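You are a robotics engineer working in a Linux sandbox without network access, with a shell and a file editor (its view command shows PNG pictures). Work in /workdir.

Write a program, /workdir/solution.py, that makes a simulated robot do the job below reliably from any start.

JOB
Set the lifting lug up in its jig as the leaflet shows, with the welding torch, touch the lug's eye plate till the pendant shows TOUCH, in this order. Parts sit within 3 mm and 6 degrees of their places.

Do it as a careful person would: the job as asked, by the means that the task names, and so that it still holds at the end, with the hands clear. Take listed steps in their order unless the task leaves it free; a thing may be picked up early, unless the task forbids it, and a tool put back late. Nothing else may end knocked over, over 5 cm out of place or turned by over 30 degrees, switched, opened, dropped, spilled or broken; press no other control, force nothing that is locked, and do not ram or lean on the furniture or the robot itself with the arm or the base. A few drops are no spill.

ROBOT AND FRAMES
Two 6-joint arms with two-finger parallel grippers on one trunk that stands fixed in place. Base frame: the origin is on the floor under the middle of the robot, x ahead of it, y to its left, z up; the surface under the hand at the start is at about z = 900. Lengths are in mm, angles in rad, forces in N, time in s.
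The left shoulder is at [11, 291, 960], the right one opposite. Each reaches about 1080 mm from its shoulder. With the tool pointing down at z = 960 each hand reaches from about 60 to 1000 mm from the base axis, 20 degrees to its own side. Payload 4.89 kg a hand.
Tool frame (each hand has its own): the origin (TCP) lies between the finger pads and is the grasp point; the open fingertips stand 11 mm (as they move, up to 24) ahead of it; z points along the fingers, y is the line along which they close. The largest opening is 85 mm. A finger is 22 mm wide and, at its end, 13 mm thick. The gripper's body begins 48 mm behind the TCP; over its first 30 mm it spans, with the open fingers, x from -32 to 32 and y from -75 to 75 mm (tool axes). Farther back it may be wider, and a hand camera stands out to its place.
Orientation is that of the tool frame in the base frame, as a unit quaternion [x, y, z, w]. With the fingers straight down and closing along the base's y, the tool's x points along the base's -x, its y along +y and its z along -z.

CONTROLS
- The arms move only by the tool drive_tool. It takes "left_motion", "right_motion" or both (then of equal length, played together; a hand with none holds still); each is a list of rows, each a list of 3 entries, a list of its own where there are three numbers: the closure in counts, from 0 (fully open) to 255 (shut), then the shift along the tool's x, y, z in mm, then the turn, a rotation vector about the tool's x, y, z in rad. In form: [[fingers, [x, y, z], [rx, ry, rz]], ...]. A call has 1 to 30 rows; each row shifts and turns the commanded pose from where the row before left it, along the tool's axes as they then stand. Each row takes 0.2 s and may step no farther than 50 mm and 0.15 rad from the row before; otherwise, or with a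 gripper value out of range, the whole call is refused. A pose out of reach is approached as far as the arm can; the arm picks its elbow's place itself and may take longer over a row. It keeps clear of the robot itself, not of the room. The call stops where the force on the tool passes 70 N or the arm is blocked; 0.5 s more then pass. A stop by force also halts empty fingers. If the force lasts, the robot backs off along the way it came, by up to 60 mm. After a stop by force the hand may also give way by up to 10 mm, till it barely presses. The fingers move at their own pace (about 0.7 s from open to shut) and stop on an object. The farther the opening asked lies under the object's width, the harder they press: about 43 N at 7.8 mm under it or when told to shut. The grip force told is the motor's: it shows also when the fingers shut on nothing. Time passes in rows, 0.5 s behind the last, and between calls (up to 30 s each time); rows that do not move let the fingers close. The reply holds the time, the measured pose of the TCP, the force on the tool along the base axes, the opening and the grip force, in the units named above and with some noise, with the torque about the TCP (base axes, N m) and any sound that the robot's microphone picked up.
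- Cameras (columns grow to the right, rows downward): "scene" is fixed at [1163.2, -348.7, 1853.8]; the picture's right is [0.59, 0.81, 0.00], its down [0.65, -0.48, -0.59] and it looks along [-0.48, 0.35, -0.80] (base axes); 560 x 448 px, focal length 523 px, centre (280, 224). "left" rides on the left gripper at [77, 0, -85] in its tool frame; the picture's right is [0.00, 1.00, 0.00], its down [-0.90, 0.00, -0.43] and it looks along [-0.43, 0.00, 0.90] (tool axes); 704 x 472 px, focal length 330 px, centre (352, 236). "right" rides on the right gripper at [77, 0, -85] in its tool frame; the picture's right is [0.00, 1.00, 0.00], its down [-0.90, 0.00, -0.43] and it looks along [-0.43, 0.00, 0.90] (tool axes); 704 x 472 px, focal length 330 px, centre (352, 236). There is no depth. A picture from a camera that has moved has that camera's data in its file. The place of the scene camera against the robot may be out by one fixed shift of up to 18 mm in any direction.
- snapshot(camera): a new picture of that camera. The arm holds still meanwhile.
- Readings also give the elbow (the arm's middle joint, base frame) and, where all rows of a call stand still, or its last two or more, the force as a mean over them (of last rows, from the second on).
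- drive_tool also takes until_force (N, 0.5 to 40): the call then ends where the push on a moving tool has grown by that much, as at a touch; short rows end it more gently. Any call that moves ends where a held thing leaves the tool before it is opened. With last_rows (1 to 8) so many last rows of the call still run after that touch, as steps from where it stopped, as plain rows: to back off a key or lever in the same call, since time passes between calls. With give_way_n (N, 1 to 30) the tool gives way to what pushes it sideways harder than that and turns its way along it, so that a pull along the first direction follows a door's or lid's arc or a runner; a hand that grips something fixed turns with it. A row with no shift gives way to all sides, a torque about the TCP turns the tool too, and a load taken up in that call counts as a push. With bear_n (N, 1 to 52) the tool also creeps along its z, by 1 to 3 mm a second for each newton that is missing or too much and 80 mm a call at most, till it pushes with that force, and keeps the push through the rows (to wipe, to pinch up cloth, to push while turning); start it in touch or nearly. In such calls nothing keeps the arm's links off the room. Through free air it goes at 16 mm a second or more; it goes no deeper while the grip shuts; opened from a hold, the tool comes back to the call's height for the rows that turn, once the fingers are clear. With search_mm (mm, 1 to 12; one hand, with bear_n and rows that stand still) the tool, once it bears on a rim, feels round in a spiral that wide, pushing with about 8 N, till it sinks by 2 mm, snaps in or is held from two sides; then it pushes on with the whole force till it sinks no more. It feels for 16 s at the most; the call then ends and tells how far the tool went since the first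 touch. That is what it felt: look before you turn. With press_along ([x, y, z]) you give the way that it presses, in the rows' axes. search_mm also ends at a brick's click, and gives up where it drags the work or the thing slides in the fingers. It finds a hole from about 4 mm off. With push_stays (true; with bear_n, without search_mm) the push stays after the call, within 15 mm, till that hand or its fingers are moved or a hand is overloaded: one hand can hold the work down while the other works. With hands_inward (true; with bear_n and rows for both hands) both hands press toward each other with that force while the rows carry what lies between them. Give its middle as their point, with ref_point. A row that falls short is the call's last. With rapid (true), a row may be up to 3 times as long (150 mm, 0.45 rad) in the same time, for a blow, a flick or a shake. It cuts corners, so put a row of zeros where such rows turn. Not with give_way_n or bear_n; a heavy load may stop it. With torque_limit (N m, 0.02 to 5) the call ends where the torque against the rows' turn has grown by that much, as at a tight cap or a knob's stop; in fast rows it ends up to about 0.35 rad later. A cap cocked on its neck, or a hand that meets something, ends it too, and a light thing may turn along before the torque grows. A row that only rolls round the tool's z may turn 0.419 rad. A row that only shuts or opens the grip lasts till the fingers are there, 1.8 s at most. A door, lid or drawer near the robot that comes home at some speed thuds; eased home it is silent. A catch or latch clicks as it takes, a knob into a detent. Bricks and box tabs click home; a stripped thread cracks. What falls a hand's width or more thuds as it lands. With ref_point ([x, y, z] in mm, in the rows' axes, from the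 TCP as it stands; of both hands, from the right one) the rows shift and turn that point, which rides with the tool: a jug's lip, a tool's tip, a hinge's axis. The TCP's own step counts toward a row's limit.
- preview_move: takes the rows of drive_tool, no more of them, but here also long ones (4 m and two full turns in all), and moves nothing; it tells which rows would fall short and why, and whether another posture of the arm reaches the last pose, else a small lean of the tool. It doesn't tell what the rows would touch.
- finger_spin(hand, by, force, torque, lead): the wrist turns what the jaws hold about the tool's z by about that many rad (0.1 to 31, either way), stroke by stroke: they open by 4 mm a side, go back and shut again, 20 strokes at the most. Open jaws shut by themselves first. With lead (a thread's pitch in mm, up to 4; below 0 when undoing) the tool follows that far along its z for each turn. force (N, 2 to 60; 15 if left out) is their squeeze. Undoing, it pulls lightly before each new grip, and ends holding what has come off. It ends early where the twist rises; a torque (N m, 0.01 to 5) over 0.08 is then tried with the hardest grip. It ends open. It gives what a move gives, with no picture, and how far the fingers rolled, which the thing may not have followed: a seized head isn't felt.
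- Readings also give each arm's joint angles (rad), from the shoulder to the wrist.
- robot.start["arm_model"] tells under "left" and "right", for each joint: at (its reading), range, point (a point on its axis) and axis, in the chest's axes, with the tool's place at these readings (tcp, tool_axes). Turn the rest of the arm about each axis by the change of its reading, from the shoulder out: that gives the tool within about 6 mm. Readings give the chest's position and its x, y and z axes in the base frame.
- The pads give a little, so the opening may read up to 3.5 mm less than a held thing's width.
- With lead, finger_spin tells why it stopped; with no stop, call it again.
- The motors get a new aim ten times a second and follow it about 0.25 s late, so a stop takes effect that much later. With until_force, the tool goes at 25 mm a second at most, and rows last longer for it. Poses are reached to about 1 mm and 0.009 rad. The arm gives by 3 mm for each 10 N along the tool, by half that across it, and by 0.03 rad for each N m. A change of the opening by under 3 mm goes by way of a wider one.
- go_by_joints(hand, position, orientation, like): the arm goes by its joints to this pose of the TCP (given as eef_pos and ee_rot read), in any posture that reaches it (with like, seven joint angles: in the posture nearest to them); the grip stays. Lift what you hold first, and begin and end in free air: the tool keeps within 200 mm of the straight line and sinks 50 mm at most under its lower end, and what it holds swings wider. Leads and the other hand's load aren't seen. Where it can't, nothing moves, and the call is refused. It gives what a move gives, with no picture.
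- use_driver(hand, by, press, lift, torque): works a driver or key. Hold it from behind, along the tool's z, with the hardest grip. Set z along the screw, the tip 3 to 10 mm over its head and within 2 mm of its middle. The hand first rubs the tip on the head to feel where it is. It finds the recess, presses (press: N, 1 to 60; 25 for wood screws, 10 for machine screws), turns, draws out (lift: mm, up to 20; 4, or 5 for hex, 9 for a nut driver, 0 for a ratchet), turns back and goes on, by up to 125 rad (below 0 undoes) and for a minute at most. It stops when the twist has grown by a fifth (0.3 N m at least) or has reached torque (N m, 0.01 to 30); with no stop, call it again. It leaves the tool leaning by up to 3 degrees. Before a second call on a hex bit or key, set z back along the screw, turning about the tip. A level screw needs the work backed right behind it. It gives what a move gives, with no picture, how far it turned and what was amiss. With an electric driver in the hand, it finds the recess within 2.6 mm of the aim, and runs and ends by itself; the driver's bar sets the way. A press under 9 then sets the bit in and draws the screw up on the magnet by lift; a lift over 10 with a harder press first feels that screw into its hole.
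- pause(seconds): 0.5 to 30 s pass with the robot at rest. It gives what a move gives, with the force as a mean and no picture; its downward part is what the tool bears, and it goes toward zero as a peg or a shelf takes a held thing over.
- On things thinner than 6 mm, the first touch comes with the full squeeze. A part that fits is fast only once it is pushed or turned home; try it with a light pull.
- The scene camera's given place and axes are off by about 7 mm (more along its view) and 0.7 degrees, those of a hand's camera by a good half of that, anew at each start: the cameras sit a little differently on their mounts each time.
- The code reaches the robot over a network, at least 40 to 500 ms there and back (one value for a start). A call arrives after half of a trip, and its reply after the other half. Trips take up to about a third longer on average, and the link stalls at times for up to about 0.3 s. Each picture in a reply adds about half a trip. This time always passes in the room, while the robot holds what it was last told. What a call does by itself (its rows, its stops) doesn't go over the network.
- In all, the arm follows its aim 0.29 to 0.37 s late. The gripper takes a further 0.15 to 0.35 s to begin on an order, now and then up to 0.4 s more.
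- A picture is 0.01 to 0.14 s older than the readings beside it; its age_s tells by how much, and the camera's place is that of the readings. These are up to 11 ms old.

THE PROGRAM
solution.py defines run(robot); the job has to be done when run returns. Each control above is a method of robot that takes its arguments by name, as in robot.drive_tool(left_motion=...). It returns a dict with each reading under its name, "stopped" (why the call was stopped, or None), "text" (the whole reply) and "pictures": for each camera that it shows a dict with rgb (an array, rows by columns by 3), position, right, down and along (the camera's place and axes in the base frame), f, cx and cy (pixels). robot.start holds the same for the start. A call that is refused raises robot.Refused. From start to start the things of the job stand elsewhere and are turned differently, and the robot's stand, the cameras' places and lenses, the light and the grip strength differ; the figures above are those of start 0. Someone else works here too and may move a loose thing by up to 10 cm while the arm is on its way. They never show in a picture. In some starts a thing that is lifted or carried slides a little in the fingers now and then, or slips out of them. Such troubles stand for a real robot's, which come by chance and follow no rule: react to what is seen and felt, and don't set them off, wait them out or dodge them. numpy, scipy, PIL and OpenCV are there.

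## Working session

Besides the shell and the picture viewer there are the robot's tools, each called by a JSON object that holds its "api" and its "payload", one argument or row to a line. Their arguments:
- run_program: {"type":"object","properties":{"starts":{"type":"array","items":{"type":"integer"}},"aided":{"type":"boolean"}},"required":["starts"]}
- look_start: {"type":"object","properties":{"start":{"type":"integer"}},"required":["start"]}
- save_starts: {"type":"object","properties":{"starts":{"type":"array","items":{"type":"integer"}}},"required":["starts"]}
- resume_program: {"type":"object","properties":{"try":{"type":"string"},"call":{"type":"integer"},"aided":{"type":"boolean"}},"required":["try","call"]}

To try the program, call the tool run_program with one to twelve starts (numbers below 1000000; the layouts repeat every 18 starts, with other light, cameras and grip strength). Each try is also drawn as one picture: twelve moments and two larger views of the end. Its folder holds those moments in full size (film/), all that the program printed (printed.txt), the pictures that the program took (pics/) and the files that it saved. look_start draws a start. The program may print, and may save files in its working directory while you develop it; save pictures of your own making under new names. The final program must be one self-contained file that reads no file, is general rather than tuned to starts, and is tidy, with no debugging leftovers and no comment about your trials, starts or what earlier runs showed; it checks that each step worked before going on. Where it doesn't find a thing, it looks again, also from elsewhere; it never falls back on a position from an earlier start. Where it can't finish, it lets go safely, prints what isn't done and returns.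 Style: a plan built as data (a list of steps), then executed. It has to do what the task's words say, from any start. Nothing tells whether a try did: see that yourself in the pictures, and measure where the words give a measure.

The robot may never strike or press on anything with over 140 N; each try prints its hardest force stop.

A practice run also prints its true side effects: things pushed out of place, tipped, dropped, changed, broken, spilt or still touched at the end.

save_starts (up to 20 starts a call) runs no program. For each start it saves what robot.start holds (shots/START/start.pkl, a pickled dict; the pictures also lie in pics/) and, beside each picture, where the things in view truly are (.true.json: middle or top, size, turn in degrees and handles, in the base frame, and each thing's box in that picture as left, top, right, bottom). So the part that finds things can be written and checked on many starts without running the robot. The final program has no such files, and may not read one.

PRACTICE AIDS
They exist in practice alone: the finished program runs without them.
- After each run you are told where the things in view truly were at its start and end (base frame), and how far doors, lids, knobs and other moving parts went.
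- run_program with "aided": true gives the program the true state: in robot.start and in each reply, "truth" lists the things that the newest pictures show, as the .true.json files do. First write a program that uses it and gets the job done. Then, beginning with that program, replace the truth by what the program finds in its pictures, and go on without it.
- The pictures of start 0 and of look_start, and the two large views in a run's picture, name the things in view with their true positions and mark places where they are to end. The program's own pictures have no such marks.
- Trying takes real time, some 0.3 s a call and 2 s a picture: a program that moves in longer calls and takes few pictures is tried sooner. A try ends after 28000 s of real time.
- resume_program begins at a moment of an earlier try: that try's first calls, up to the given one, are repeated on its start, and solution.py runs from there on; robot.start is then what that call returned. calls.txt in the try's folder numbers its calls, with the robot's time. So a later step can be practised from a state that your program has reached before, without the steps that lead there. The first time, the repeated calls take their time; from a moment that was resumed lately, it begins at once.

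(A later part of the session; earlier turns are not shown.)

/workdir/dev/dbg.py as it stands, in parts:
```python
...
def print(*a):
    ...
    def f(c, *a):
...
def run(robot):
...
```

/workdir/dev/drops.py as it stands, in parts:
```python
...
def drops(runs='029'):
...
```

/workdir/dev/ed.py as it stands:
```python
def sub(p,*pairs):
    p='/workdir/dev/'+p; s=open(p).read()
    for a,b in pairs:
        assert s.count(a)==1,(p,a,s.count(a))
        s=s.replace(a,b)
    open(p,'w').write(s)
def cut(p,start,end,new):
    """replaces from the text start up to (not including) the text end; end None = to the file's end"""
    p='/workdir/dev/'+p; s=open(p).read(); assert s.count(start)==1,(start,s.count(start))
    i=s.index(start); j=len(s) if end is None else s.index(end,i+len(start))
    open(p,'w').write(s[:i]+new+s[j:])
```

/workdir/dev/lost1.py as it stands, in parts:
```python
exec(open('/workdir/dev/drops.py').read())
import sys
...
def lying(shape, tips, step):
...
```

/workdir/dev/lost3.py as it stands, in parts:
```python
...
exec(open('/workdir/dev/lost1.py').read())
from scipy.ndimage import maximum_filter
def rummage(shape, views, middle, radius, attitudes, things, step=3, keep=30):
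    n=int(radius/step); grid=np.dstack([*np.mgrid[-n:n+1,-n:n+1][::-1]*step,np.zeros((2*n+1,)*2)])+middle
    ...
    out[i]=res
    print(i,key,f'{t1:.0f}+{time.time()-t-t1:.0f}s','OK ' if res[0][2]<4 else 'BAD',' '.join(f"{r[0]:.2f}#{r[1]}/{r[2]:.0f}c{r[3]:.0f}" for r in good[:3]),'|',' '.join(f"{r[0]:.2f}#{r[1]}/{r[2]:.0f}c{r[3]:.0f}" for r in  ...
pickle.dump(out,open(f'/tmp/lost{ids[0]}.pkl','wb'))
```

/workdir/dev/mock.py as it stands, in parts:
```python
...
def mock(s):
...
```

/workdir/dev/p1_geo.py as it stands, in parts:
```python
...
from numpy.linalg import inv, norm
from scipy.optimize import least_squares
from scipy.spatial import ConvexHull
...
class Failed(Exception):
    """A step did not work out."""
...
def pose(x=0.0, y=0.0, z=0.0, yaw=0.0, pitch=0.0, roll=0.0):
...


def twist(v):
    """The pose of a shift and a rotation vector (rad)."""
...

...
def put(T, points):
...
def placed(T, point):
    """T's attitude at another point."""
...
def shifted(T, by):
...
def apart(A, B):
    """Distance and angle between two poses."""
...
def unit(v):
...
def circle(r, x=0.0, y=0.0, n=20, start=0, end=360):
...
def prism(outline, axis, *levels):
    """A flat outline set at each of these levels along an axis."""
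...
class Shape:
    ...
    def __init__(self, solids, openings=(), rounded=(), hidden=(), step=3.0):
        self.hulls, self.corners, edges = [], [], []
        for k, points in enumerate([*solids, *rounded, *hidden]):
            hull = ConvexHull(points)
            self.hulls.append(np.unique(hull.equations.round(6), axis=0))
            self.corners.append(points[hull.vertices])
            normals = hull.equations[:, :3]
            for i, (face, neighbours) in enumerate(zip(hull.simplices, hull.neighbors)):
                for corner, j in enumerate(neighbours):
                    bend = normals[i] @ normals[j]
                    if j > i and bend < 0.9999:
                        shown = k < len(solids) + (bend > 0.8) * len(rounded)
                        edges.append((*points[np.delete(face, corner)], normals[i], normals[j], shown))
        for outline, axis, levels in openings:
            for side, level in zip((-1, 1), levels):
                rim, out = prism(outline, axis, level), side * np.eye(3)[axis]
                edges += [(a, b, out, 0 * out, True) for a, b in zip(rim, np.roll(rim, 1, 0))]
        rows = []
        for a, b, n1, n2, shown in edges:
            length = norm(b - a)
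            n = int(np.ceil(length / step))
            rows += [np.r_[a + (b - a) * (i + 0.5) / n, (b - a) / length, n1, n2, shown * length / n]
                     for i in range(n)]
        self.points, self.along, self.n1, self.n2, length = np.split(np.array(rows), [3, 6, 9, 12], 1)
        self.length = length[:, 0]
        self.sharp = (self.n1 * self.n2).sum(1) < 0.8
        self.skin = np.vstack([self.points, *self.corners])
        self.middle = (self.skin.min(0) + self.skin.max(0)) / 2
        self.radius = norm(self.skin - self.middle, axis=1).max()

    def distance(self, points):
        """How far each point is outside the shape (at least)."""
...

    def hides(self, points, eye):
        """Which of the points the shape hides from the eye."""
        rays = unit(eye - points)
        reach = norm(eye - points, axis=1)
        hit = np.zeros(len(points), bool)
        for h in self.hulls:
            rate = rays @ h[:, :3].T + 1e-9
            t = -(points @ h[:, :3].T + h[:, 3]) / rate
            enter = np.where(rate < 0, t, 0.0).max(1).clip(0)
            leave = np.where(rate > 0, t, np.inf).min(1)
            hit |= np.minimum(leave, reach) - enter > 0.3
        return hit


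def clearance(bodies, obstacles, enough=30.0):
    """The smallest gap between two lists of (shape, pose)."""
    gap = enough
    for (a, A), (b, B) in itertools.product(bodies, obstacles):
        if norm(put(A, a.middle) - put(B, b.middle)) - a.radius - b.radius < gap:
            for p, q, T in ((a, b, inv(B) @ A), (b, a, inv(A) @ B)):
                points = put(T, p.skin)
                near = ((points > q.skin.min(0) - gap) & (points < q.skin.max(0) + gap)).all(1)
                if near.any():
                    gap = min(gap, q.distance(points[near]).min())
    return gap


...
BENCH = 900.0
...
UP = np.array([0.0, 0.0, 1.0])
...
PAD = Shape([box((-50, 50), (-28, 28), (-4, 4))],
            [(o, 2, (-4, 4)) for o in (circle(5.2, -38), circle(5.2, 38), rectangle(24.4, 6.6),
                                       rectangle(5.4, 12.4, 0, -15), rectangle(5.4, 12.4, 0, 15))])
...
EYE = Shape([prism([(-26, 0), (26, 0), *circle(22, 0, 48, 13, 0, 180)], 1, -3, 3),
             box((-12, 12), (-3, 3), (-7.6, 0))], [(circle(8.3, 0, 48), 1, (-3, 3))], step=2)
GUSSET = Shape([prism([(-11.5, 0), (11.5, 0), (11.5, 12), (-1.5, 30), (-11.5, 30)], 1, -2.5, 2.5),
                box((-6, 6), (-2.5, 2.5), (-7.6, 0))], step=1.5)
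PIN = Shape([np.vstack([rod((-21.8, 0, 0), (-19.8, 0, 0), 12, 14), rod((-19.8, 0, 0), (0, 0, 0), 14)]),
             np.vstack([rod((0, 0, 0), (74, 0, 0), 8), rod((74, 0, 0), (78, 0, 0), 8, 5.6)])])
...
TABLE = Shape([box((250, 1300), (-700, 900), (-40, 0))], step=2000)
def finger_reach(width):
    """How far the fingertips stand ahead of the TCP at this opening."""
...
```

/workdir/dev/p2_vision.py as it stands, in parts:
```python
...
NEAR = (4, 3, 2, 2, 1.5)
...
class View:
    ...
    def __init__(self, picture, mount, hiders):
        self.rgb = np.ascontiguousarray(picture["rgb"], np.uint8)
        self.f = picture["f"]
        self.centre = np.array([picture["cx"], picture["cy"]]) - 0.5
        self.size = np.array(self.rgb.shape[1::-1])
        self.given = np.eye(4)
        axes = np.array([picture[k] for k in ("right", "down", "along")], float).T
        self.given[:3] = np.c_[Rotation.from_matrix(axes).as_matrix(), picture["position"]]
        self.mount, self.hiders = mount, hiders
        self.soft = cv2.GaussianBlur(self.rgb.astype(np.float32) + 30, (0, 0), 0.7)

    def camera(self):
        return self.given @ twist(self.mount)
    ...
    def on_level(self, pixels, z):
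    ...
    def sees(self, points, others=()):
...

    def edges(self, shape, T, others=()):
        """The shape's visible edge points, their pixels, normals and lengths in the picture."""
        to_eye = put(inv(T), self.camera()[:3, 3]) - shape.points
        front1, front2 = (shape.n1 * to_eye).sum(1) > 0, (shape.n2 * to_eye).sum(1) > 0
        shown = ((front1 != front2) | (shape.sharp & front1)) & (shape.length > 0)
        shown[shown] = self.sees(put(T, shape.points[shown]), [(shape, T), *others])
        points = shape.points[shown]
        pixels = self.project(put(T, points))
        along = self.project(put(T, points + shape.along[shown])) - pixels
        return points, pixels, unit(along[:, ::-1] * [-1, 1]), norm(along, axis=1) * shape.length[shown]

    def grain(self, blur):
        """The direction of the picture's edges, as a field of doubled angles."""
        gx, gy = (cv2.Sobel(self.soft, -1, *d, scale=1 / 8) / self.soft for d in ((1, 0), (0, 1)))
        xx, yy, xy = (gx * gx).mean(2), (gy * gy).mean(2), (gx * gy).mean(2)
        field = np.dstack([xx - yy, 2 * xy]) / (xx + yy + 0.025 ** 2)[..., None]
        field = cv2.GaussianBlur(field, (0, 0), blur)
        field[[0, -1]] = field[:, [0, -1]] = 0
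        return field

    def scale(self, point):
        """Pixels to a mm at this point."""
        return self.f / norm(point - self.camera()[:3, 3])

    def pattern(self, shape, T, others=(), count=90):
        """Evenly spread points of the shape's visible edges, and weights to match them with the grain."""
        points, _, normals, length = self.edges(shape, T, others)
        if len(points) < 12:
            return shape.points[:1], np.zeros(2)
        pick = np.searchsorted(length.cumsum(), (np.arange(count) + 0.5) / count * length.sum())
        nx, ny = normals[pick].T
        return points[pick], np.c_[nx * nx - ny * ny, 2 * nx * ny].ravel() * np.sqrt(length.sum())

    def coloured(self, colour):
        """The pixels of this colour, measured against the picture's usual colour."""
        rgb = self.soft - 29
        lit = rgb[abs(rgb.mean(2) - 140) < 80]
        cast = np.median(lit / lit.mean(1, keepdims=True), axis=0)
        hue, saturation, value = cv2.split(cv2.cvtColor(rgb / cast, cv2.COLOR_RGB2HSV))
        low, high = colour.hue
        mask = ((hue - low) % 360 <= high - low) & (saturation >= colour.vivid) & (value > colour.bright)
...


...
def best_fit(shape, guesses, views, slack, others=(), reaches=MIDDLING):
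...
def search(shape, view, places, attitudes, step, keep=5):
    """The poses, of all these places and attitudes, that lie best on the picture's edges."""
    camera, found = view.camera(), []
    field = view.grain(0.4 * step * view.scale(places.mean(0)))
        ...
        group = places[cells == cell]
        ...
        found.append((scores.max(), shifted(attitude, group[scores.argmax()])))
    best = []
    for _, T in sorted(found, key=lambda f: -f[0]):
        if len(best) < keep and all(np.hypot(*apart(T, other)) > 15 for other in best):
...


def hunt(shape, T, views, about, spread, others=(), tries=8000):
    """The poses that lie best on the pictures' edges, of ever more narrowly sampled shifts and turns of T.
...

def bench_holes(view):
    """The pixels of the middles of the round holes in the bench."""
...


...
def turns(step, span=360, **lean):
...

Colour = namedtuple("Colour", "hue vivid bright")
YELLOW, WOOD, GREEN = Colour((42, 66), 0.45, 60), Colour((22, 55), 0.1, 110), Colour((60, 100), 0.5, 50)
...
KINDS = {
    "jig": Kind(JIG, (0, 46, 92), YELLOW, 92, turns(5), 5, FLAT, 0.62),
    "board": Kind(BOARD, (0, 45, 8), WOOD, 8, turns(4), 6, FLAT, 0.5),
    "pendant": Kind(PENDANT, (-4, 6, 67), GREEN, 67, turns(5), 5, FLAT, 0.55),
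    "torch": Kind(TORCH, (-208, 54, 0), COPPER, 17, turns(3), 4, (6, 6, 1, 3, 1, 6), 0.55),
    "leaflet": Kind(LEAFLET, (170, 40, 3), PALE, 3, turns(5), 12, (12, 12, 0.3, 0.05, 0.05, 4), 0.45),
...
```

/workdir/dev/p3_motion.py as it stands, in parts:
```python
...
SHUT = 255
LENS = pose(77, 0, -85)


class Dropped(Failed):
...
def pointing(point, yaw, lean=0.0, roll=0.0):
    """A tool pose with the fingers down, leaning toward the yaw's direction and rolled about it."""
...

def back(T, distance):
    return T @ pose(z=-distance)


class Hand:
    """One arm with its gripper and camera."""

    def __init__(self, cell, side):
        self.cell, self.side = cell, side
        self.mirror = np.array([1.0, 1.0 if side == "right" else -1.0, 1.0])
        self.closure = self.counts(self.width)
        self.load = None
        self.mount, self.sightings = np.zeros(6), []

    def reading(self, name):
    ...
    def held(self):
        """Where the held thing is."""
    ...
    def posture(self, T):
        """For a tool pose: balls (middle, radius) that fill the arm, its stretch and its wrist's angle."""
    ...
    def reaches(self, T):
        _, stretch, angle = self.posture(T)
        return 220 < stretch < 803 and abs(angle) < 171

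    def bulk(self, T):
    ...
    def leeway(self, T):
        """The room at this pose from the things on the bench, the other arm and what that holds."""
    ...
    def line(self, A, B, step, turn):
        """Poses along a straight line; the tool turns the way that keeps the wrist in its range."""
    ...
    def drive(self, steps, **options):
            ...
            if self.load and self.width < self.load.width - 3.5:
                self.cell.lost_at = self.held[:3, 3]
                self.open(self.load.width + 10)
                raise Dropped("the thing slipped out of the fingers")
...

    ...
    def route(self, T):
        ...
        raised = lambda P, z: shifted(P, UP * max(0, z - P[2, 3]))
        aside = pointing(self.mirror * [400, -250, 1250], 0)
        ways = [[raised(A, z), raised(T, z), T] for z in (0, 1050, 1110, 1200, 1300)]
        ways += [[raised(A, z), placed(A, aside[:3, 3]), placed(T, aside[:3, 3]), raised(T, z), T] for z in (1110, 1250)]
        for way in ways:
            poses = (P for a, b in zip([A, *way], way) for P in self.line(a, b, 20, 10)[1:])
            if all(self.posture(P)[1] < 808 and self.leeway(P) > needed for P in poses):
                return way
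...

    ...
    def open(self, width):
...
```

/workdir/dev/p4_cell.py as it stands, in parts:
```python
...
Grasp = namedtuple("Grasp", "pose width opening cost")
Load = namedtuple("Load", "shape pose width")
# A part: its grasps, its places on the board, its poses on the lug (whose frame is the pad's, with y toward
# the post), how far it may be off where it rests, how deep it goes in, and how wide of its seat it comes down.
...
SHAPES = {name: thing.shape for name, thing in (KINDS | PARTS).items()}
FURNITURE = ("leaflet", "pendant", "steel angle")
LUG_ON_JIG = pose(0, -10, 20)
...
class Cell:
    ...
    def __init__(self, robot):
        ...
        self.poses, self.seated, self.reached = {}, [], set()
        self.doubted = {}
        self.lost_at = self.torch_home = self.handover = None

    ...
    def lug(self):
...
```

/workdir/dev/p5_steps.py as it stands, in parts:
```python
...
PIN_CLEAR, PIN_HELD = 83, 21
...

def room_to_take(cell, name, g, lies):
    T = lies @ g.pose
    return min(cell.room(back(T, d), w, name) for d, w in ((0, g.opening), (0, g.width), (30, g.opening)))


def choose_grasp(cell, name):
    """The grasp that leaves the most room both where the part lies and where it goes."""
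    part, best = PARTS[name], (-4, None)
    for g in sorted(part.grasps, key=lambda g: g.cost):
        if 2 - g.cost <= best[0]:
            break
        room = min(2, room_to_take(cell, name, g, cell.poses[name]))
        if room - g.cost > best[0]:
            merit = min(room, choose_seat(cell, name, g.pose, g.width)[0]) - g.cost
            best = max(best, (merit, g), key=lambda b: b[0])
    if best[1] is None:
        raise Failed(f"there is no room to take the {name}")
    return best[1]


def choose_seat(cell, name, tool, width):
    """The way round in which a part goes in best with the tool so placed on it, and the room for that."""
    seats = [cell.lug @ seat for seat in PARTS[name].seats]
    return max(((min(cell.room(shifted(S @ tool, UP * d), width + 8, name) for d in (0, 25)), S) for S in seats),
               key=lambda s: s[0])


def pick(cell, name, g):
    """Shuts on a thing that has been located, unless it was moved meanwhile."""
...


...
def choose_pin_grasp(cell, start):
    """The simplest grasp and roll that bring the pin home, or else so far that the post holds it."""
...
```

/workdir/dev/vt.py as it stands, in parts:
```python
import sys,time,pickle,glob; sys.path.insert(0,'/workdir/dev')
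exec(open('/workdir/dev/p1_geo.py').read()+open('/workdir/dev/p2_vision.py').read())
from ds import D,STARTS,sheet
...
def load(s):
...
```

```bash
cd /workdir; kill -- -$(cat /tmp/bash_jobs.1000/324bff461b22/pid) 2>/dev/null; cat > /tmp/e.py <<'E'
exec(open('/workdir/dev/ed.py').read())
sub('p2_vision.py',
("""        self.soft = cv2.GaussianBlur(self.rgb.astype(np.float32) + 30, (0, 0), 0.7)
""","""        self.soft = cv2.GaussianBlur(self.rgb.astype(np.float32) + 30, (0, 0), 0.7)
        self.heed, self.grains = np.ones(self.rgb.shape[:2], np.float32), {}
"""))
cut('p2_vision.py','    def grain(self, blur):','    def scale(self, point):','''    def overlook(self, things):
        """Takes most of the weight off the edges of these things."""
        for shape, T in things:
            _, pixels, normals, length = self.edges(shape, T, things)
            for pixel, half in zip(pixels, normals[:, ::-1] * [-0.5, 0.5] * length[:, None]):
                cv2.line(self.heed, np.int32(pixel - half + 0.5), np.int32(pixel + half + 0.5), 0.3, 4)
        self.grains = {}

    def grain(self, blur):
        """The direction of the picture's edges, as a field of doubled angles."""
        blur = round(blur * 4 + 0.4) / 4
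        if blur not in self.grains:
            gx, gy = (cv2.Sobel(self.soft, -1, *d, scale=1 / 8) / self.soft for d in ((1, 0), (0, 1)))
            xx, yy, xy = (gx * gx).mean(2), (gy * gy).mean(2), (gx * gy).mean(2)
            field = np.dstack([xx - yy, 2 * xy]) * (self.heed / (xx + yy + 0.025 ** 2))[..., None]
            field = self.grains[blur] = cv2.GaussianBlur(field, (0, 0), blur)
            field[[0, -1]] = field[:, [0, -1]] = 0
        return self.grains[blur]

''')
cut('p2_vision.py','    def pattern(self','    def coloured','''    def match(self, shape, attitude, places, blur, count=90):
        """How well the shape, at this attitude and each of these places, lies on the picture's edges."""
        camera, middle = self.camera(), places.mean(0)
        points, weights = self.pattern(shape, shifted(attitude, middle), count=count, whole=True)
        x, y, z = (np.float32(put(inv(camera), places).T)[..., None]
                   + np.float32(put(attitude, points) @ camera[:3, :3]).T[:, None])
        u, v = (q / z.clip(1) * np.float32(self.f) + np.float32(c) for q, c in zip((x, y), self.centre))
        return cv2.remap(self.grain(blur), u, v, cv2.INTER_LINEAR).reshape(len(places), -1) @ np.float32(weights)

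    def pattern(self, shape, T, others=(), count=90, whole=False):
        """Evenly spread points of the shape's visible edges, and weights to match them with the grain."""
        points, _, normals, length = self.edges(shape, T, others, whole)
        if len(points) < 12:
            return shape.points[:1], np.zeros(2)
        pick = np.searchsorted(length.cumsum(), (np.arange(count) + 0.5) / count * length.sum())
        nx, ny = normals[pick].T
        return points[pick], np.c_[nx * nx - ny * ny, 2 * nx * ny].ravel() * np.sqrt(length.sum())

''')
sub('p2_vision.py',
('''    def edges(self, shape, T, others=()):
        """The shape's visible edge points, their pixels, normals and lengths in the picture."""
        to_eye = put(inv(T), self.camera()[:3, 3]) - shape.points
        front1, front2 = (shape.n1 * to_eye).sum(1) > 0, (shape.n2 * to_eye).sum(1) > 0
        shown = ((front1 != front2) | (shape.sharp & front1)) & (shape.length > 0)
        shown[shown] = self.sees(put(T, shape.points[shown]), [(shape, T), *others])
''','''    def edges(self, shape, T, others=(), whole=False):
        """The shape's visible edge points, their pixels, normals and lengths in the picture.
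        With whole, only what the shape itself hides is left out."""
        eye = put(inv(T), self.camera()[:3, 3])
        front1, front2 = ((n * (eye - shape.points)).sum(1) > 0 for n in (shape.n1, shape.n2))
        shown = ((front1 != front2) | (shape.sharp & front1)) & (shape.length > 0)
        shown[shown] = ~shape.hides(shape.points[shown], eye)
        if not whole:
            shown[shown] = self.sees(put(T, shape.points[shown]), others)
'''))
cut('p2_vision.py','''    camera, found = view.camera(), []''','''    best = []
    for _, T in sorted(found''','''    blur, found = 0.4 * step * view.scale(places.mean(0)), []
    cells = np.unique((places[:, :2] - places[:, :2].min(0)) // 180, axis=0, return_inverse=True)[1].ravel()
    for cell, attitude in itertools.product(range(cells.max() + 1), attitudes):
        group = places[cells == cell]
        scores = view.match(shape, attitude, group, blur)
        found.append((scores.max(), shifted(attitude, group[scores.argmax()])))
''')
sub('p2_vision.py',('''def bench_holes(view):''','''def unlikeliness(shape, T, things):
    """How far a pose is from resting on these things, by sinking in or by hovering."""
    return max(0, abs(clearance([(shape, T)], things, 8)) - 2)


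def rummage(shape, attitudes, views, things, middle, radius, step, keep):
    """The best poses, with their scores, of a thing that rests somehow near this point of the bench."""
    n, rises, found, tried = int(radius / step), np.arange(-14, 19, step), [], []
    middle = middle + 14 * UP
    grid = step * np.dstack([*np.mgrid[-n:n + 1, -n:n + 1][::-1], np.zeros((2 * n + 1, 2 * n + 1))])
    for view in views:
        view.overlook(things)
    # A raised place looks like the place behind it on the level that is searched.
    eyes = [view.camera()[:3, 3] - middle for view in views]
    behind = [np.float32(np.vstack([eye + (grid - eye) * eye[2] / (eye[2] - rise) for rise in rises])[..., :2]) / step + n
              for eye in eyes]
    for attitude in attitudes:
        flat = [view.match(shape, attitude, middle + grid.reshape(-1, 3), 0.4 * step * view.scale(middle), 48)
                for view in views]
        scores = sum(cv2.remap(f.reshape(grid.shape[:2]), b, None, cv2.INTER_LINEAR) for f, b in zip(flat, behind))
        scores = scores.reshape(-1, *grid.shape[:2])
        peaks = np.argwhere(scores == maximum_filter(scores, (3, 9, 9)))
        found += [(scores[k, i, j], shifted(attitude, middle + grid[i, j] + rises[k] * UP))
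                  for k, i, j in peaks[np.argsort(-scores[tuple(peaks.T)])[:12]]]
    for _, T in sorted(found, key=lambda f: -f[0]):
        close = [P for P in tried if norm(put(T, shape.middle) - put(P, shape.middle)) < shape.radius]
        if (len(tried) < keep and len(close) < keep * 25 / radius and all(np.hypot(*apart(T, P)) > 20 for P in close)
                and unlikeliness(shape, T, things) < 3):
            tried.append(T)
    return sorted((refine(shape, T, views, things) for T in tried), key=lambda f: -f[1])


def refine(shape, T, views, things):
    """The pose of a loose thing from a rough guess, and its score."""
    guesses = hunt(shape, T, views, pose(*put(T, shape.middle)), (2.5, 2.5, 3, 9, 9, 6), things, 3000)
    T, score = best_fit(shape, guesses, views, (4, 4, 4, 8, 8, 8), things, NEAR)
    return T, score - 0.04 * unlikeliness(shape, T, things)


def bench_holes(view):'''))
sub('p1_geo.py',("from scipy.optimize import least_squares","from scipy.ndimage import maximum_filter\nfrom scipy.optimize import least_squares"))
sub('p2_vision.py',('''Colour = namedtuple''','''def lying(shape, step, *ways):
    """The attitudes of a shape that rests on the origin at each of these pitches and rolls, turned all round."""
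    attitudes = [A for pitch, roll in ways for A in turns(step, pitch=pitch, roll=roll)]
    return [shifted(A, -np.r_[put(A, shape.middle)[:2], put(A, shape.skin)[:, 2].min()]) for A in attitudes]


Colour = namedtuple'''))
E
python3 /tmp/e.py; cat > dev/lost4.py <<'E'
exec(open('/workdir/dev/drops.py').read())
ATT={'gusset':lying(GUSSET,15,(0,90),(0,-90),*((p,0) for p in (0,-90,54,-54,126,180,90))),
     'eye':lying(EYE,8,(0,90),(0,70),(0,110),(0,0),(95,0),(29,0)),
     'pin':lying(PIN,6,(4.4,0)),
     'pad':lying(PAD,7,(0,0),(0,30),(20,0),(0,90))}
D=drops(); extra={}
ids=[int(a) for a in sys.argv[1:]]; out={}
for i in ids:
    d=D[i]; vs=d['views']; shape=SHAPES[d['name']]; key=d['name'].split()[-1] if 'eye' not in d['name'] else 'eye'
    things=[(SHAPES[n],T) for n,T in vs[0].poses.items() if n!=d['name']]+extra.setdefault(d['run'],[])+[(TABLE,pose(z=900))]; t=time.time()
    c=rummage(shape,ATT[key],vs,things,np.r_[d['lost'][:2],900],150,4,16); t1=time.time()-t
    res=[(sc,norm(put(R,shape.middle)-d['true']['centre']),R) for R,sc in c]
    near=[r for r in res if r[1]<25]; loc=''
    if near:
        c=rummage(shape,ATT[key],vs,things,np.r_[put(near[0][2],shape.middle)[:2],900],25,2.5,10)
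        R,sc=c[0]; e=norm(put(R,shape.middle)-d['true']['centre']); loc=f"local {sc:.2f}/{e:.0f} t{np.degrees(np.arccos(R[2,2])):.0f} vs {d['true']['tilt']}"
        if e<4: extra[d['run']].append((shape,R)); out[i]=R
    print(i,key,f'{t1:.0f}+{time.time()-t-t1:.0f}s','OK ' if res[0][1]<25 else 'BAD',' '.join(f"{r[0]:.2f}/{r[1]:.0f}" for r in res[:5]),loc,flush=True)
    for v in vs: v.grains={}
pickle.dump(out,open(f'/tmp/lost{ids[0]}.pkl','wb'))
E
export OMP_NUM_THREADS=1 OPENBLAS_NUM_THREADS=1; (timeout 570 python3 dev/lost4.py $(seq 0 20) > /tmp/a1.txt 2>&1 & timeout 570 python3 dev/lost4.py $(seq 21 37) > /tmp/a2.txt 2>&1; wait); cat /tmp/a1.txt /tmp/a2.txt
```

```text
0 pad 39+16s OK  0.84/1 0.84/1 0.84/1 0.82/140 0.44/141 local 0.84/1 t13 vs 14
1 eye 44+21s BAD 0.43/107 0.40/7 0.37/123 0.36/131 0.34/115 local 0.79/0 t1 vs 0
2 gusset 32+19s OK  0.74/2 0.49/4 0.44/108 0.37/43 0.28/183 local 0.74/1 t91 vs 90
3 gusset 32+16s OK  0.55/4 0.55/2 0.41/76 0.40/88 0.39/73 local 0.71/1 t89 vs 90
4 pin 21+14s OK  0.72/1 0.28/13 0.25/73 0.19/60 0.11/180 local 0.72/1 t5 vs 85
5 eye 32+18s OK  0.71/1 0.71/1 0.70/1 0.53/158 0.48/152 local 0.71/1 t108 vs 108
6 gusset 37+19s OK  0.75/2 0.50/3 0.43/201 0.37/167 0.33/213 local 0.75/2 t88 vs 90
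7 gusset 36+0s BAD 0.61/213 0.59/213 0.49/227 0.48/89 0.44/84 
8 pin 26+19s OK  0.78/1 0.39/1 0.37/205 0.29/61 0.27/108 local 0.78/1 t10 vs 92
9 eye 47+22s OK  0.68/2 0.44/259 0.40/21 0.34/20 0.30/243 local 0.68/2 t96 vs 96
21 pad 38+18s OK  0.84/1 0.84/1 0.84/1 0.69/150 0.50/138 local 0.84/1 t13 vs 13
22 eye 45+20s BAD 0.39/79 0.38/79 0.38/157 0.35/17 0.31/75 local 0.73/3 t10 vs 0
23 gusset 36+18s OK  0.50/21 0.42/103 0.40/108 0.37/22 0.35/79 local 0.70/1 t1 vs 0
24 gusset 30+16s OK  0.73/0 0.49/145 0.47/156 0.43/146 0.40/150 local 0.73/0 t88 vs 90
25 pin 22+14s OK  0.74/1 0.34/58 0.31/159 0.26/58 0.24/7 local 0.74/1 t5 vs 85
26 eye 41+18s BAD 0.36/92 0.35/9 0.34/82 0.30/80 0.25/122 local 0.81/1 t1 vs 0
27 gusset 31+18s OK  0.73/1 0.47/155 0.42/89 0.40/176 0.39/180 local 0.73/1 t93 vs 90
28 gusset 34+14s OK  0.68/1 0.45/70 0.44/97 0.39/67 0.37/1 local 0.68/1 t93 vs 90
29 pin 27+19s OK  0.41/5 0.31/6 0.31/46 0.29/210 0.28/174 local 0.46/3 t9 vs 85
30 pad 44+21s OK  0.88/1 0.88/1 0.88/1 0.56/126 0.45/125 local 0.88/1 t17 vs 17
```

```bash
cd /workdir; cat > /tmp/p.py <<'E'
import cProfile,pstats,sys
sys.argv=['x','7']
src=open('/workdir/dev/lost4.py').read()
cProfile.run(src,'/tmp/prof')
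pstats.Stats('/tmp/prof').sort_stats('cumtime').print_stats(22)
E
OMP_NUM_THREADS=1 OPENBLAS_NUM_THREADS=1 python3 /tmp/p.py | cut -c1-150 | tail -30
```

```text
         3768112 function calls (3750660 primitive calls) in 40.325 seconds

   Ordered by: cumulative time
   List reduced from 2605 to 22 due to restriction <22>

   ncalls  tottime  percall  cumtime  percall filename:lineno(function)
    534/1    0.070    0.000   40.339   40.339 {built-in method builtins.exec}
        1    0.406    0.406   36.403   36.403 <string>:447(rummage)
      302    0.004    0.000   22.511    0.075 {built-in method builtins.sorted}
       17    0.000    0.000   22.507    1.324 <string>:471(<genexpr>)
       16    0.013    0.001   22.506    1.407 <string>:474(refine)
       16    1.935    0.121   11.741    0.734 <string>:425(hunt)
     1320    0.002    0.000   10.727    0.008 {built-in method builtins.max}
       16    0.000    0.000   10.724    0.670 <string>:406(best_fit)
       64    0.001    0.000   10.723    0.168 <string>:407(<genexpr>)
       48    0.255    0.005   10.723    0.223 <string>:379(fit)
     1443    0.246    0.000   10.585    0.007 <string>:292(edges)
      648    4.139    0.006   10.536    0.016 <string>:329(match)
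      795    0.341    0.000    8.638    0.011 <string>:285(sees)
    10122    4.375    0.000    7.447    0.001 <string>:145(hides)
   121251    5.432    0.000    5.496    0.000 <string>:45(put)
     8193    2.590    0.000    5.480    0.001 <string>:270(project)
     2928    3.666    0.001    3.666    0.001 {remap}
   151665    3.169    0.000    3.169    0.000 {method 'reduce' of 'numpy.ufunc' objects}
     1944    1.231    0.001    2.234    0.001 <string>:335(<genexpr>)
        1    0.000    0.000    2.062    2.062 <string>:1(<module>)
        1    0.006    0.006    1.799    1.799 <string>:5(drops)
      117    0.018    0.000    1.782    0.015 <string>:5(rv)
```

```bash
cd /workdir; cat > /tmp/e.py <<'E'
exec(open('/workdir/dev/ed.py').read())
cut('p1_geo.py','    def hides(self, points, eye):','def clearance','''    def hides(self, points, eye):
        """Which of the points the shape hides from the eye."""
        hit = np.zeros(len(points), bool)
        if not len(points):
            return hit
        rays, reach, middle = unit(eye - points), norm(eye - points, axis=1), points.mean(0)
        aside = norm(np.cross(self.balls[:, :3] - middle, unit(eye - middle)), axis=1)
        for h in itertools.compress(self.hulls, aside < self.balls[:, 3] + norm(points - middle, axis=1).max()):
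            rate = rays @ h[:, :3].T + 1e-9
            t = -(points @ h[:, :3].T + h[:, 3]) / rate
            enter = np.where(rate < 0, t, 0.0).max(1).clip(0)
            leave = np.where(rate > 0, t, np.inf).min(1)
            hit |= np.minimum(leave, reach) - enter > 0.3
        return hit


''')
sub('p1_geo.py',("""        self.middle = (self.skin""","""        self.balls = np.array([[*c.mean(0), norm(c - c.mean(0), axis=1).max()] for c in self.corners])
        self.middle = (self.skin"""))
cut('p2_vision.py','    def overlook(self, things):','    def grain(self, blur):','''    def overlook(self, things):
        """Takes the weight off the hands, and most of it off the bench's holes and the edges of these things."""
        coarse = np.dstack(np.meshgrid(*(np.arange(4, n, 8) for n in self.size)))
        free = self.sees(self.on_level(coarse.reshape(-1, 2), BENCH)).reshape(coarse.shape[:2])
        self.heed = cv2.resize(cv2.erode(np.float32(free), None), self.size)
        for hole in bench_holes(self):
            cv2.circle(self.heed, np.int32(hole + 0.5), int(11 * self.scale(self.on_level(hole, BENCH))), 0.3, -1)
        for shape, T in things:
            _, pixels, normals, length = self.edges(shape, T, things)
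            for pixel, half in zip(pixels, normals[:, ::-1] * [-0.5, 0.5] * length[:, None]):
                cv2.line(self.heed, np.int32(pixel - half + 0.5), np.int32(pixel + half + 0.5), 0.3, 4)
        self.grains = {}

''')
sub('p2_vision.py',
('''    T, score = best_fit(shape, guesses, views, (4, 4, 4, 8, 8, 8), things, NEAR)
    return T, score - 0.04 * unlikeliness(shape, T, things)''',
'''    T, score = best_fit(shape, guesses[:2], views, (4, 4, 4, 8, 8, 8), things, NEAR)
    seen, whole = (sum(view.edges(shape, T, things, w)[3].sum() for view in views) for w in (False, True))
    return T, score * min(1, 2 * seen / whole) - 0.04 * unlikeliness(shape, T, things)'''),
("len(close) < keep * 25 / radius","len(close) < max(2, 250 / radius)"),
("pose(*put(T, shape.middle)), (2.5, 2.5, 3, 9, 9, 6), things, 3000)","pose(*put(T, shape.middle)), (2.5, 2.5, 3, 9, 9, 6), things, 2000)"))
E
python3 /tmp/e.py; sed -i 's/150,4,16)/150,3.5,20)/' dev/lost4.py
export OMP_NUM_THREADS=1 OPENBLAS_NUM_THREADS=1; (timeout 570 python3 dev/lost4.py 5 6 7 9 10 11 13 14 15 18 19 > /tmp/a1.txt 2>&1 & timeout 570 python3 dev/lost4.py 27 28 29 30 31 34 35 36 37 23 3 > /tmp/a2.txt 2>&1; wait); cat /tmp/a1.txt /tmp/a2.txt
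```

```text
5 eye 39+13s OK  0.71/1 0.71/1 0.40/156 0.36/157 0.35/146 local 0.71/1 t108 vs 108
6 gusset 36+13s OK  0.75/2 0.58/176 0.49/3 0.48/147 0.44/123 local 0.75/2 t88 vs 90
7 gusset 36+15s OK  0.69/1 0.56/216 0.50/68 0.50/221 0.49/3 local 0.69/1 t110 vs 111
9 eye 47+17s OK  0.68/2 0.39/21 0.36/55 0.29/32 0.29/275 local 0.68/2 t96 vs 96
10 gusset 39+14s OK  0.70/1 0.57/17 0.42/126 0.41/110 0.37/98 local 0.68/1 t90 vs 90
11 gusset 37+12s OK  0.62/1 0.44/54 0.44/53 0.41/133 0.41/136 local 0.62/1 t92 vs 90
13 eye 41+15s OK  0.55/18 0.33/222 0.32/222 0.32/221 0.32/246 local 0.76/1 t97 vs 97
14 gusset 32+12s OK  0.70/1 0.50/160 0.50/172 0.46/177 0.46/163 local 0.70/1 t125 vs 123
15 gusset 34+14s BAD 0.48/172 0.43/118 0.42/114 0.41/89 0.41/20 local 0.55/4 t15 vs 0
18 gusset 30+13s OK  0.47/4 0.46/5 0.45/106 0.39/182 0.38/149 local 0.70/1 t147 vs 146
19 gusset 30+12s BAD 0.53/141 0.51/215 0.51/146 0.51/215 0.45/223 local 0.62/1 t87 vs 90
27 gusset 29+12s OK  0.73/1 0.47/2 0.45/21 0.44/113 0.41/89 local 0.72/1 t94 vs 90
28 gusset 35+12s OK  0.68/1 0.41/67 0.40/21 0.39/107 0.38/67 local 0.68/1 t93 vs 90
29 pin 21+10s OK  0.47/3 0.41/5 0.29/45 0.28/52 0.26/220 local 0.45/5 t18 vs 85
30 pad 41+16s OK  0.88/1 0.88/1 0.34/57 0.30/156 0.30/137 local 0.88/1 t17 vs 17
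31 eye 46+17s OK  0.72/1 0.55/6 0.39/77 0.38/94 0.37/118 local 0.72/1 t94 vs 94
34 pin 26+12s OK  0.75/1 0.42/15 0.40/77 0.37/68 0.33/73 local 0.75/1 t19 vs 79
35 eye 43+12s OK  0.80/0 0.79/0 0.41/230 0.40/129 0.37/98 local 0.80/0 t89 vs 90
36 gusset 35+11s OK  0.76/1 0.57/89 0.54/2 0.53/120 0.51/70 local 0.77/1 t91 vs 90
37 gusset 30+12s OK  0.70/1 0.56/99 0.54/142 0.50/157 0.50/123 local 0.70/1 t89 vs 90
23 gusset 33+10s OK  0.51/21 0.42/109 0.42/101 0.42/77 0.41/101 local 0.70/1 t1 vs 0
3 gusset 29+12s OK  0.42/12 0.41/79 0.40/87 0.39/47 0.38/86 local 0.56/2 t97 vs 90
```

```bash
cd /workdir; cat > /tmp/e.py <<'E'
exec(open('/workdir/dev/ed.py').read())
sub('p2_vision.py',("and unlikeliness(shape, T, things) < 3):","and unlikeliness(shape, T, things) < shape.radius / 7):"),
("[(shape, T)], things, 8)) - 2)","[(shape, T)], things, 10)) - 2)"))
sub('p3_motion.py',
('''def back(T, distance):
    return T @ pose(z=-distance)
''','''def back(T, distance):
    return T @ pose(z=-distance)


def slant(T):
    """The tool's angle from pointing straight down."""
    return np.degrees(np.arccos(np.clip(-T[2, 2], -1, 1)))


def righted(T, limit=0):
    """The tool pose turned toward pointing down, till it slants by this angle at most."""
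    turn = unit(np.cross(T[:3, 2], -UP)) * np.radians(max(0, slant(T) - limit))
    return placed(twist(np.r_[0, 0, 0, turn]) @ T, T[:3, 3])
'''),
("        return 220 < stretch < 803 and abs(angle) < 171\n","        return 220 < stretch < 803 and abs(angle) < 171 and slant(T) < STEEPEST\n"),
("LENS = pose(77, 0, -85)\n","LENS = pose(77, 0, -85)\nSTEEPEST = 58\n"),
("                self.cell.lost_at = self.held[:3, 3]\n","                self.cell.lost_at = put(self.held, self.load.shape.middle)\n"),
('''        ways += [[raised(A, z), placed(A, aside[:3, 3]), placed(T, aside[:3, 3]), raised(T, z), T] for z in (1110, 1250)]
''','''        for z in (1110, 1250):
            up, over = raised(A, z), raised(T, z)
            ways += [[up, righted(up), righted(over), over, T],
                     [up, placed(righted(A), aside), placed(righted(T), aside), over, T]]
'''),
("        aside = pointing(self.mirror * [400, -250, 1250], 0)\n","        aside = self.mirror * [400, -250, 1250]\n"),
("            if all(self.posture(P)[1] < 808 and self.leeway(P) > needed for P in poses):","            if all(self.posture(P)[1] < 808 and slant(P) < STEEPEST + 5 and self.leeway(P) > needed for P in poses):"))
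cut('p3_motion.py','# A part: its grasps','FURNITURE =','''# A part: the grasps for setting it in; its poses on the lug (whose frame is the pad's, with y toward the post),
# how far it may be off there, how deep it goes in and how wide of its seat it comes down; its places on the
# board and the depth of their slots; the attitudes in which it may lie about, those in which it lies flat,
# and the lines on which it can be pinched then (a point, an axis and the width).
Part = namedtuple("Part", "shape grasps seats slack depth berth rests slot fallen flat lines")


def grasp(tips, yaw, width, opening, cost, lean=0.0, roll=0.0):
    """The grasp that has the closed fingertips at this point."""
    return Grasp(back(pointing(tips, yaw, lean, roll), finger_reach(width)), width, opening, cost)


@lru_cache(None)
def pinches(name):
    """The grasps from all round a part's lines, the firmest first."""
    part, found = PARTS[name], []
    frames = {"x": pose(yaw=90), "y": pose(), "z": pose(roll=90)}
    for (point, axis, width), angle, flip, aside, past in itertools.product(
            part.lines, range(0, 360, 10), (0, 180), (-10, 0, 10), (1.4, 4.5, 9)):
        tips = pose(*point) @ frames[axis] @ pose(pitch=angle) @ pose(aside, 0, past, flip)
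        x, y, z = put(inv(tips), part.shape.skin).T
        on_pads, in_palm = (abs(x) < 11) & (z < 0), (abs(x) < 22) & (z < -38)
        if not in_palm.any() and abs(y[on_pads]).max(initial=0) < width / 2 + 1:
            cost = (9 - past) / 8 + abs(aside) / 20 + norm(point - part.shape.middle) / 30
            found.append(Grasp(back(tips, finger_reach(width)), width, min(width + 12, 85), cost))
    return sorted(found, key=lambda g: g.cost)


PAD_GRASPS = [grasp((end * x, aside, 4 - depth), 90 - 90 * end * side, 56, 66,
                    (37 - x) / 60 + (6.5 - depth) / 3 + abs(roll) / 8 + abs(aside) / 8 + (side < 0) * 0.8, roll=roll)
              for end, x, side, depth, roll, aside in itertools.product(
                  (1, -1), (37, 28, 15), (1, -1), (6.5, 5, 3.5), (0, 6, -6), (0, 2.5, -2.5))]
PIN_GRASPS = [Grasp(back(pointing((x, 0, 0), yaw, lean), finger_reach(28) - 8), 28, 40,
                    (x + 13) / 30 + abs(lean) / 40 + yaw / 300)
              for x, yaw, lean in itertools.product((-13, -5), (0, 180), range(-40, 41, 10))]
PIN_ROLLS = (0, 20, -20, 30, -30, 40, -40)
UPRIGHT = (3, 0.5, 0.5, 2, 1, 1)
ON_A_FACE = (0, 90), (0, -90)
OUTER_GUSSET = Part(
    GUSSET, [grasp((9.5, 0, 7), yaw, 5, 20, yaw / 360) for yaw in (0, 180)],
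    seats=[pose(0, -15, 4, -90)], slack=UPRIGHT, depth=7.6, berth=4,
    rests=[pose(x, 48, 18, yaw) for yaw in (90, -90) for x in (-38, -98)], slot=11.6,
    fallen=lying(GUSSET, 15, *ON_A_FACE, *((pitch, 0) for pitch in (0, 54, -54, 90, -90, 126, 180))),
    flat=lying(GUSSET, 30, *ON_A_FACE),
    lines=[((0, 0, 10), "y", 5), ((-6, 0, 21), "y", 5), ((0, 0, 9.5), "x", 23), ((0, 0, 4), "x", 23),
           ((-3.7, 0, 11.2), "z", 37.6)])
PARTS = {
    "pad": Part(
        PAD, PAD_GRASPS,
        seats=[pose(), pose(yaw=180)], slack=(0.5, 0.5, 1, 0.5, 0.5, 0.5), depth=15, berth=0,
        rests=[], slot=0,
        fallen=lying(PAD, 7, (0, 0), (0, 30), (20, 0), (0, 90)), flat=lying(PAD, 30, (0, 0), (0, 180)),
        lines=[((x, 0, 0), "y", 56) for x in (0, 25, -25, 42, -42)] + [((0, y, 0), "z", 8) for y in (15, -15)]),
    "eye plate": Part(
        EYE, [grasp((0, 0, 44), yaw, 6, 25, 0) for yaw in (0, 180)],
        seats=[pose(z=4), pose(z=4, yaw=180)], slack=UPRIGHT, depth=7.6, berth=0,
        rests=[pose(55, 48, 17.7, yaw) for yaw in (0, 180)], slot=16,
        fallen=lying(EYE, 8, (0, 90), (0, 70), (0, 110), (0, 0), (95, 0), (29, 0)), flat=lying(EYE, 30, *ON_A_FACE),
        lines=[((x, 0, z), "y", 6) for x, z in ((0, 30), (12, 38), (-12, 38), (0, 10))]
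        + [((0, 0, 35), "x", 47), ((0, 0, 50), "x", 44.3), ((0, 0, 12), "x", 50.6), ((0, 0, 31.2), "z", 77.6)]),
    "inner gusset": OUTER_GUSSET._replace(seats=[pose(0, 15, 4, 90)]),
    "outer gusset": OUTER_GUSSET,
    "pin": Part(
        PIN, PIN_GRASPS,
        seats=[pose(0, -3, 52, 90)], slack=(5, 1, 1, 0, 0.3, 1), depth=78, berth=0,
        rests=[pose(64.5, -52, 30, 90)], slot=0,
        fallen=lying(PIN, 6, (4.4, 0)) + lying(PIN, 360, (-90, 0)), flat=lying(PIN, 30, (4.4, 0)),
        lines=[((-11, 0, 0), "y", 28), ((20, 0, 0), "y", 16), ((50, 0, 0), "y", 16)]),
}
SHAPES = {name: thing.shape for name, thing in (KINDS | PARTS).items()}
''')
cut('p5_steps.py','def room_to_take','def choose_seat','''def room_to_take(cell, name, g, lies):
    """The room for a grasp on a part that lies so; less where such a grasp has failed before."""
    T, room = lies @ g.pose, 3
    if not cell.right.reaches(T):
        return -99
    way = [(T, g.width), *((back(T, d), g.opening) for d in (0, 30, 60)), (shifted(T, 30 * UP), g.width)]
    for P, width in way:
        if room > -4:
            room = min(room, cell.room(P, width, name))
    return room - 0.6 * sum(np.hypot(*apart(T, P)) < 12 for P in cell.missed)


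def choose_grasp(cell, name):
    """The grasp that leaves the most room both where the part lies and where it goes, or None."""
    part, best = PARTS[name], (-4, None)
    for g in sorted(part.grasps, key=lambda g: g.cost):
        if 2 - g.cost <= best[0]:
            break
        room = min(2, room_to_take(cell, name, g, cell.poses[name]))
        if room > -1 and room - g.cost > best[0]:
            merit = min(room, choose_seat(cell, name, g.pose, g.width)[0]) - g.cost
            best = max(best, (merit, g), key=lambda b: b[0])
    return best[1]


''')
sub('p5_steps.py',('''def pick(cell, name, g):''','''def choose_slot(cell, name, tool, width):
    """The free slot of the board that takes the part deepest with the tool so placed on it, and how far
    the part then stands proud; or None."""
    part, others = PARTS[name], [cell.poses[n] for n in PARTS if n != name and n in cell.poses]
    rests = [cell.poses["board"] @ rest for rest in part.rests]
    for proud, rest in itertools.product(np.arange(0, part.slot - 3, 2), rests):
        T = shifted(rest @ tool, UP * proud)
        way = (T, shifted(T, 25 * UP), shifted(T, 50 * UP), back(T, 40))
        if all(apart(rest, P)[0] > 25 for P in others) and all(cell.room(P, width + 8, name) > 0 for P in way):
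            return rest, proud
    return None


def choose_pinch(cell, name, lies, for_slot):
    """The best way to pinch a part that lies so, if asked such that it can go into a slot; or None."""
    best = (-9, None)
    for g in pinches(name):
        merit = -g.cost - slant(lies @ g.pose) / 60
        if merit + 1.5 <= best[0] or for_slot and slant(g.pose) > STEEPEST:
            continue
        room = min(1.5, room_to_take(cell, name, g, lies))
        if room > 0 and merit + room > best[0]:
            slot = choose_slot(cell, name, g.pose, g.width) if for_slot else (None, 0)
            if slot:
                best = max(best, (merit + room - slot[1] / 8, g), key=lambda b: b[0])
    return best[1]


def choose_spot(cell, name, tool, width):
    """The part's pose just over a free spot of the bench, from which it comes to lie flat and handy."""
    part, board = PARTS[name], cell.poses["board"][:3, 3]
    spots = board + prism(list(itertools.product(range(60, 241, 20), range(-100, 201, 20))), 2, 0)
    free = np.min([shape.distance(put(inv(T), spots + 5 * UP)) for shape, T in cell.things(name)[:-1]], axis=0)
    spot, options = spots[free.argmax()], []
    for flat in (shifted(attitude, spot) for attitude in part.flat):
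        T = righted(flat @ tool, 40) @ inv(tool)
        T = shifted(T, UP * (cell.level + 1 - put(T, part.shape.skin)[:, 2].min()))
        for rise in (0, 3, 6, 12):
            if apart(T, flat)[1] < 65 and cell.room(shifted(T @ tool, rise * UP), width + 20, name) > 0:
                options.append((apart(T, flat)[1] + 3 * rise + apart(T @ tool, cell.right.pose)[1] / 50, T, flat))
                break
    for _, T, flat in sorted(options, key=lambda o: o[0]):
        if not part.slot or choose_pinch(cell, name, flat, True):
            return T
    raise Failed(f"there is no place to lay the {name} down")


def pick(cell, name, g):'''))
sub('p4_cell.py',("        self.doubted = {}\n","        self.doubted, self.missed = {}, []\n"))
E
python3 /tmp/e.py
cat > dev/plan_t.py <<'E'
exec(open('/workdir/dev/mock.py').read())
# nominal rooms for the ordinary grasps
for s in range(18):
    c=mock(s); row=[]
    for name,nth in (("eye plate",0),("inner gusset",0),("outer gusset",1),("pin",0)): c.poses[name]=c.poses['board']@PARTS[name].rests[nth]
    for name in ('pad','eye plate','inner gusset','outer gusset'):
        g=choose_grasp(c,name)
        if g is None: row.append('NONE'); S=c.lug@PARTS[name].seats[0]
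        else:
            r,S=choose_seat(c,name,g.pose,g.width); row.append(f"{room_to_take(c,name,g,c.poses[name]):.1f}/{r:.1f}")
        c.poses[name]=S; c.seated.append(name)
    g,roll,_=choose_pin_grasp(c,PIN_CLEAR)
    print(s,row,round(g.cost,2),roll,flush=True)
t=time.time(); print([len(pinches(n)) for n in PARTS],time.time()-t)
E
python3 dev/plan_t.py
```

```text
0 ['3.0/2.0', '3.0/3.0', '3.0/1.5', '3.0/1.5'] 0.0 0Traceback (most recent call last):
  File "/tmp/e.py", line 32, in <module>
    cut('p3_motion.py','# A part: its grasps','FURNITURE =','''# A part: the grasps for setting it in; its poses on the lug (whose frame is the pad's, with y toward the post),
    ~~~^^^^^^^^^^^^^^^^^^^^^^^^^^^^^^^^^^^^^^^^^^^^^^^^^^^^^^^^^^^^^^^^^^^^^^^^^^^^^^^^^^^^^^^^^^^^^^^^^^^^^^^^^^^^^^^^^^^^^^^^^^^^^^^^^^^^^^^^^^^^^^^^^^^^^^^^^^^^^^^^^^^^^^^^
    # how far it may be off there, how deep it goes in and how wide of its seat it comes down; its places on the
    ^^^^^^^^^^^^^^^^^^^^^^^^^^^^^^^^^^^^^^^^^^^^^^^^^^^^^^^^^^^^^^^^^^^^^^^^^^^^^^^^^^^^^^^^^^^^^^^^^^^^^^^^^^^^
    ...<67 lines>...
    SHAPES = {name: thing.shape for name, thing in (KINDS | PARTS).items()}
    ^^^^^^^^^^^^^^^^^^^^^^^^^^^^^^^^^^^^^^^^^^^^^^^^^^^^^^^^^^^^^^^^^^^^^^^
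    ''')
    ^^^^
  File "<string>", line 9, in cut
AssertionError: ('# A part: its grasps', 0)
Traceback (most recent call last):
  File "/workdir/dev/plan_t.py", line 12, in <module>
    g,roll,_=choose_pin_grasp(c,PIN_CLEAR)
             ~~~~~~~~~~~~~~~~^^^^^^^^^^^^^
  File "<string>", line 1199, in choose_pin_grasp
Failed: there is no room to push the pin in
```

```bash
cd /workdir; python3 - <<'E'
s=open('/tmp/e.py').read()
i=s.index("cut('p3_motion.py','# A part")
s="exec(open('/workdir/dev/ed.py').read())\n"+s[i:].replace("cut('p3_motion.py','# A part","cut('p4_cell.py','# A part")
exec(s)
E
sed -i 's/c.poses\[name\]=S;/c.poses[name]=c.lug@PARTS[name].seats[0];/' dev/plan_t.py; python3 dev/plan_t.py
```

```text
0 ['3.0/2.0', '3.0/3.0', '3.0/1.5', '3.0/1.5'] 0.0 0
1 ['3.0/2.0', '3.0/3.0', '3.0/1.5', '3.0/1.5'] 0.0 0
2 ['3.0/2.0', '3.0/3.0', '3.0/1.5', '3.0/1.5'] 0.0 0
3 ['3.0/2.0', '3.0/3.0', '3.0/1.5', '3.0/1.5'] 0.0 0
4 ['3.0/2.0', '3.0/3.0', '3.0/1.5', '3.0/1.5'] 0.0 0
5 ['1.5/2.0', '3.0/3.0', '3.0/1.5', '3.0/1.5'] 0.0 0
6 ['3.0/2.0', '3.0/3.0', '3.0/1.5', '3.0/1.5'] 0.6 -20
7 ['3.0/2.0', '3.0/3.0', '3.0/1.5', '3.0/1.5'] 1.0 -40
8 ['1.5/2.0', '3.0/3.0', '3.0/1.5', '3.0/1.5'] 0.0 0
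9 ['1.7/2.0', '3.0/3.0', '3.0/1.5', '3.0/1.5'] 0.0 0
10 ['3.0/2.0', '3.0/3.0', '3.0/1.5', '3.0/1.5'] 0.0 0
11 ['3.0/2.0', '3.0/3.0', '3.0/1.5', '3.0/1.5'] 0.0 0
12 ['3.0/2.0', '3.0/3.0', '3.0/1.5', '3.0/1.5'] 0.0 0
13 ['1.5/2.0', '3.0/3.0', '3.0/1.5', '3.0/1.5'] 0.0 0
14 ['3.0/2.0', '3.0/3.0', '3.0/1.5', '3.0/1.5'] 0.0 -20
15 ['1.0/2.0', '3.0/3.0', '3.0/1.5', '3.0/1.5'] 0.0 -30
16 ['3.0/2.0', '3.0/3.0', '3.0/1.5', '3.0/1.5'] 0.0 0
17 ['3.0/2.0', '3.0/3.0', '3.0/1.5', '3.0/1.5'] 0.0 0
[2720, 3060, 3216, 3216, 1200] 5.621634483337402
```

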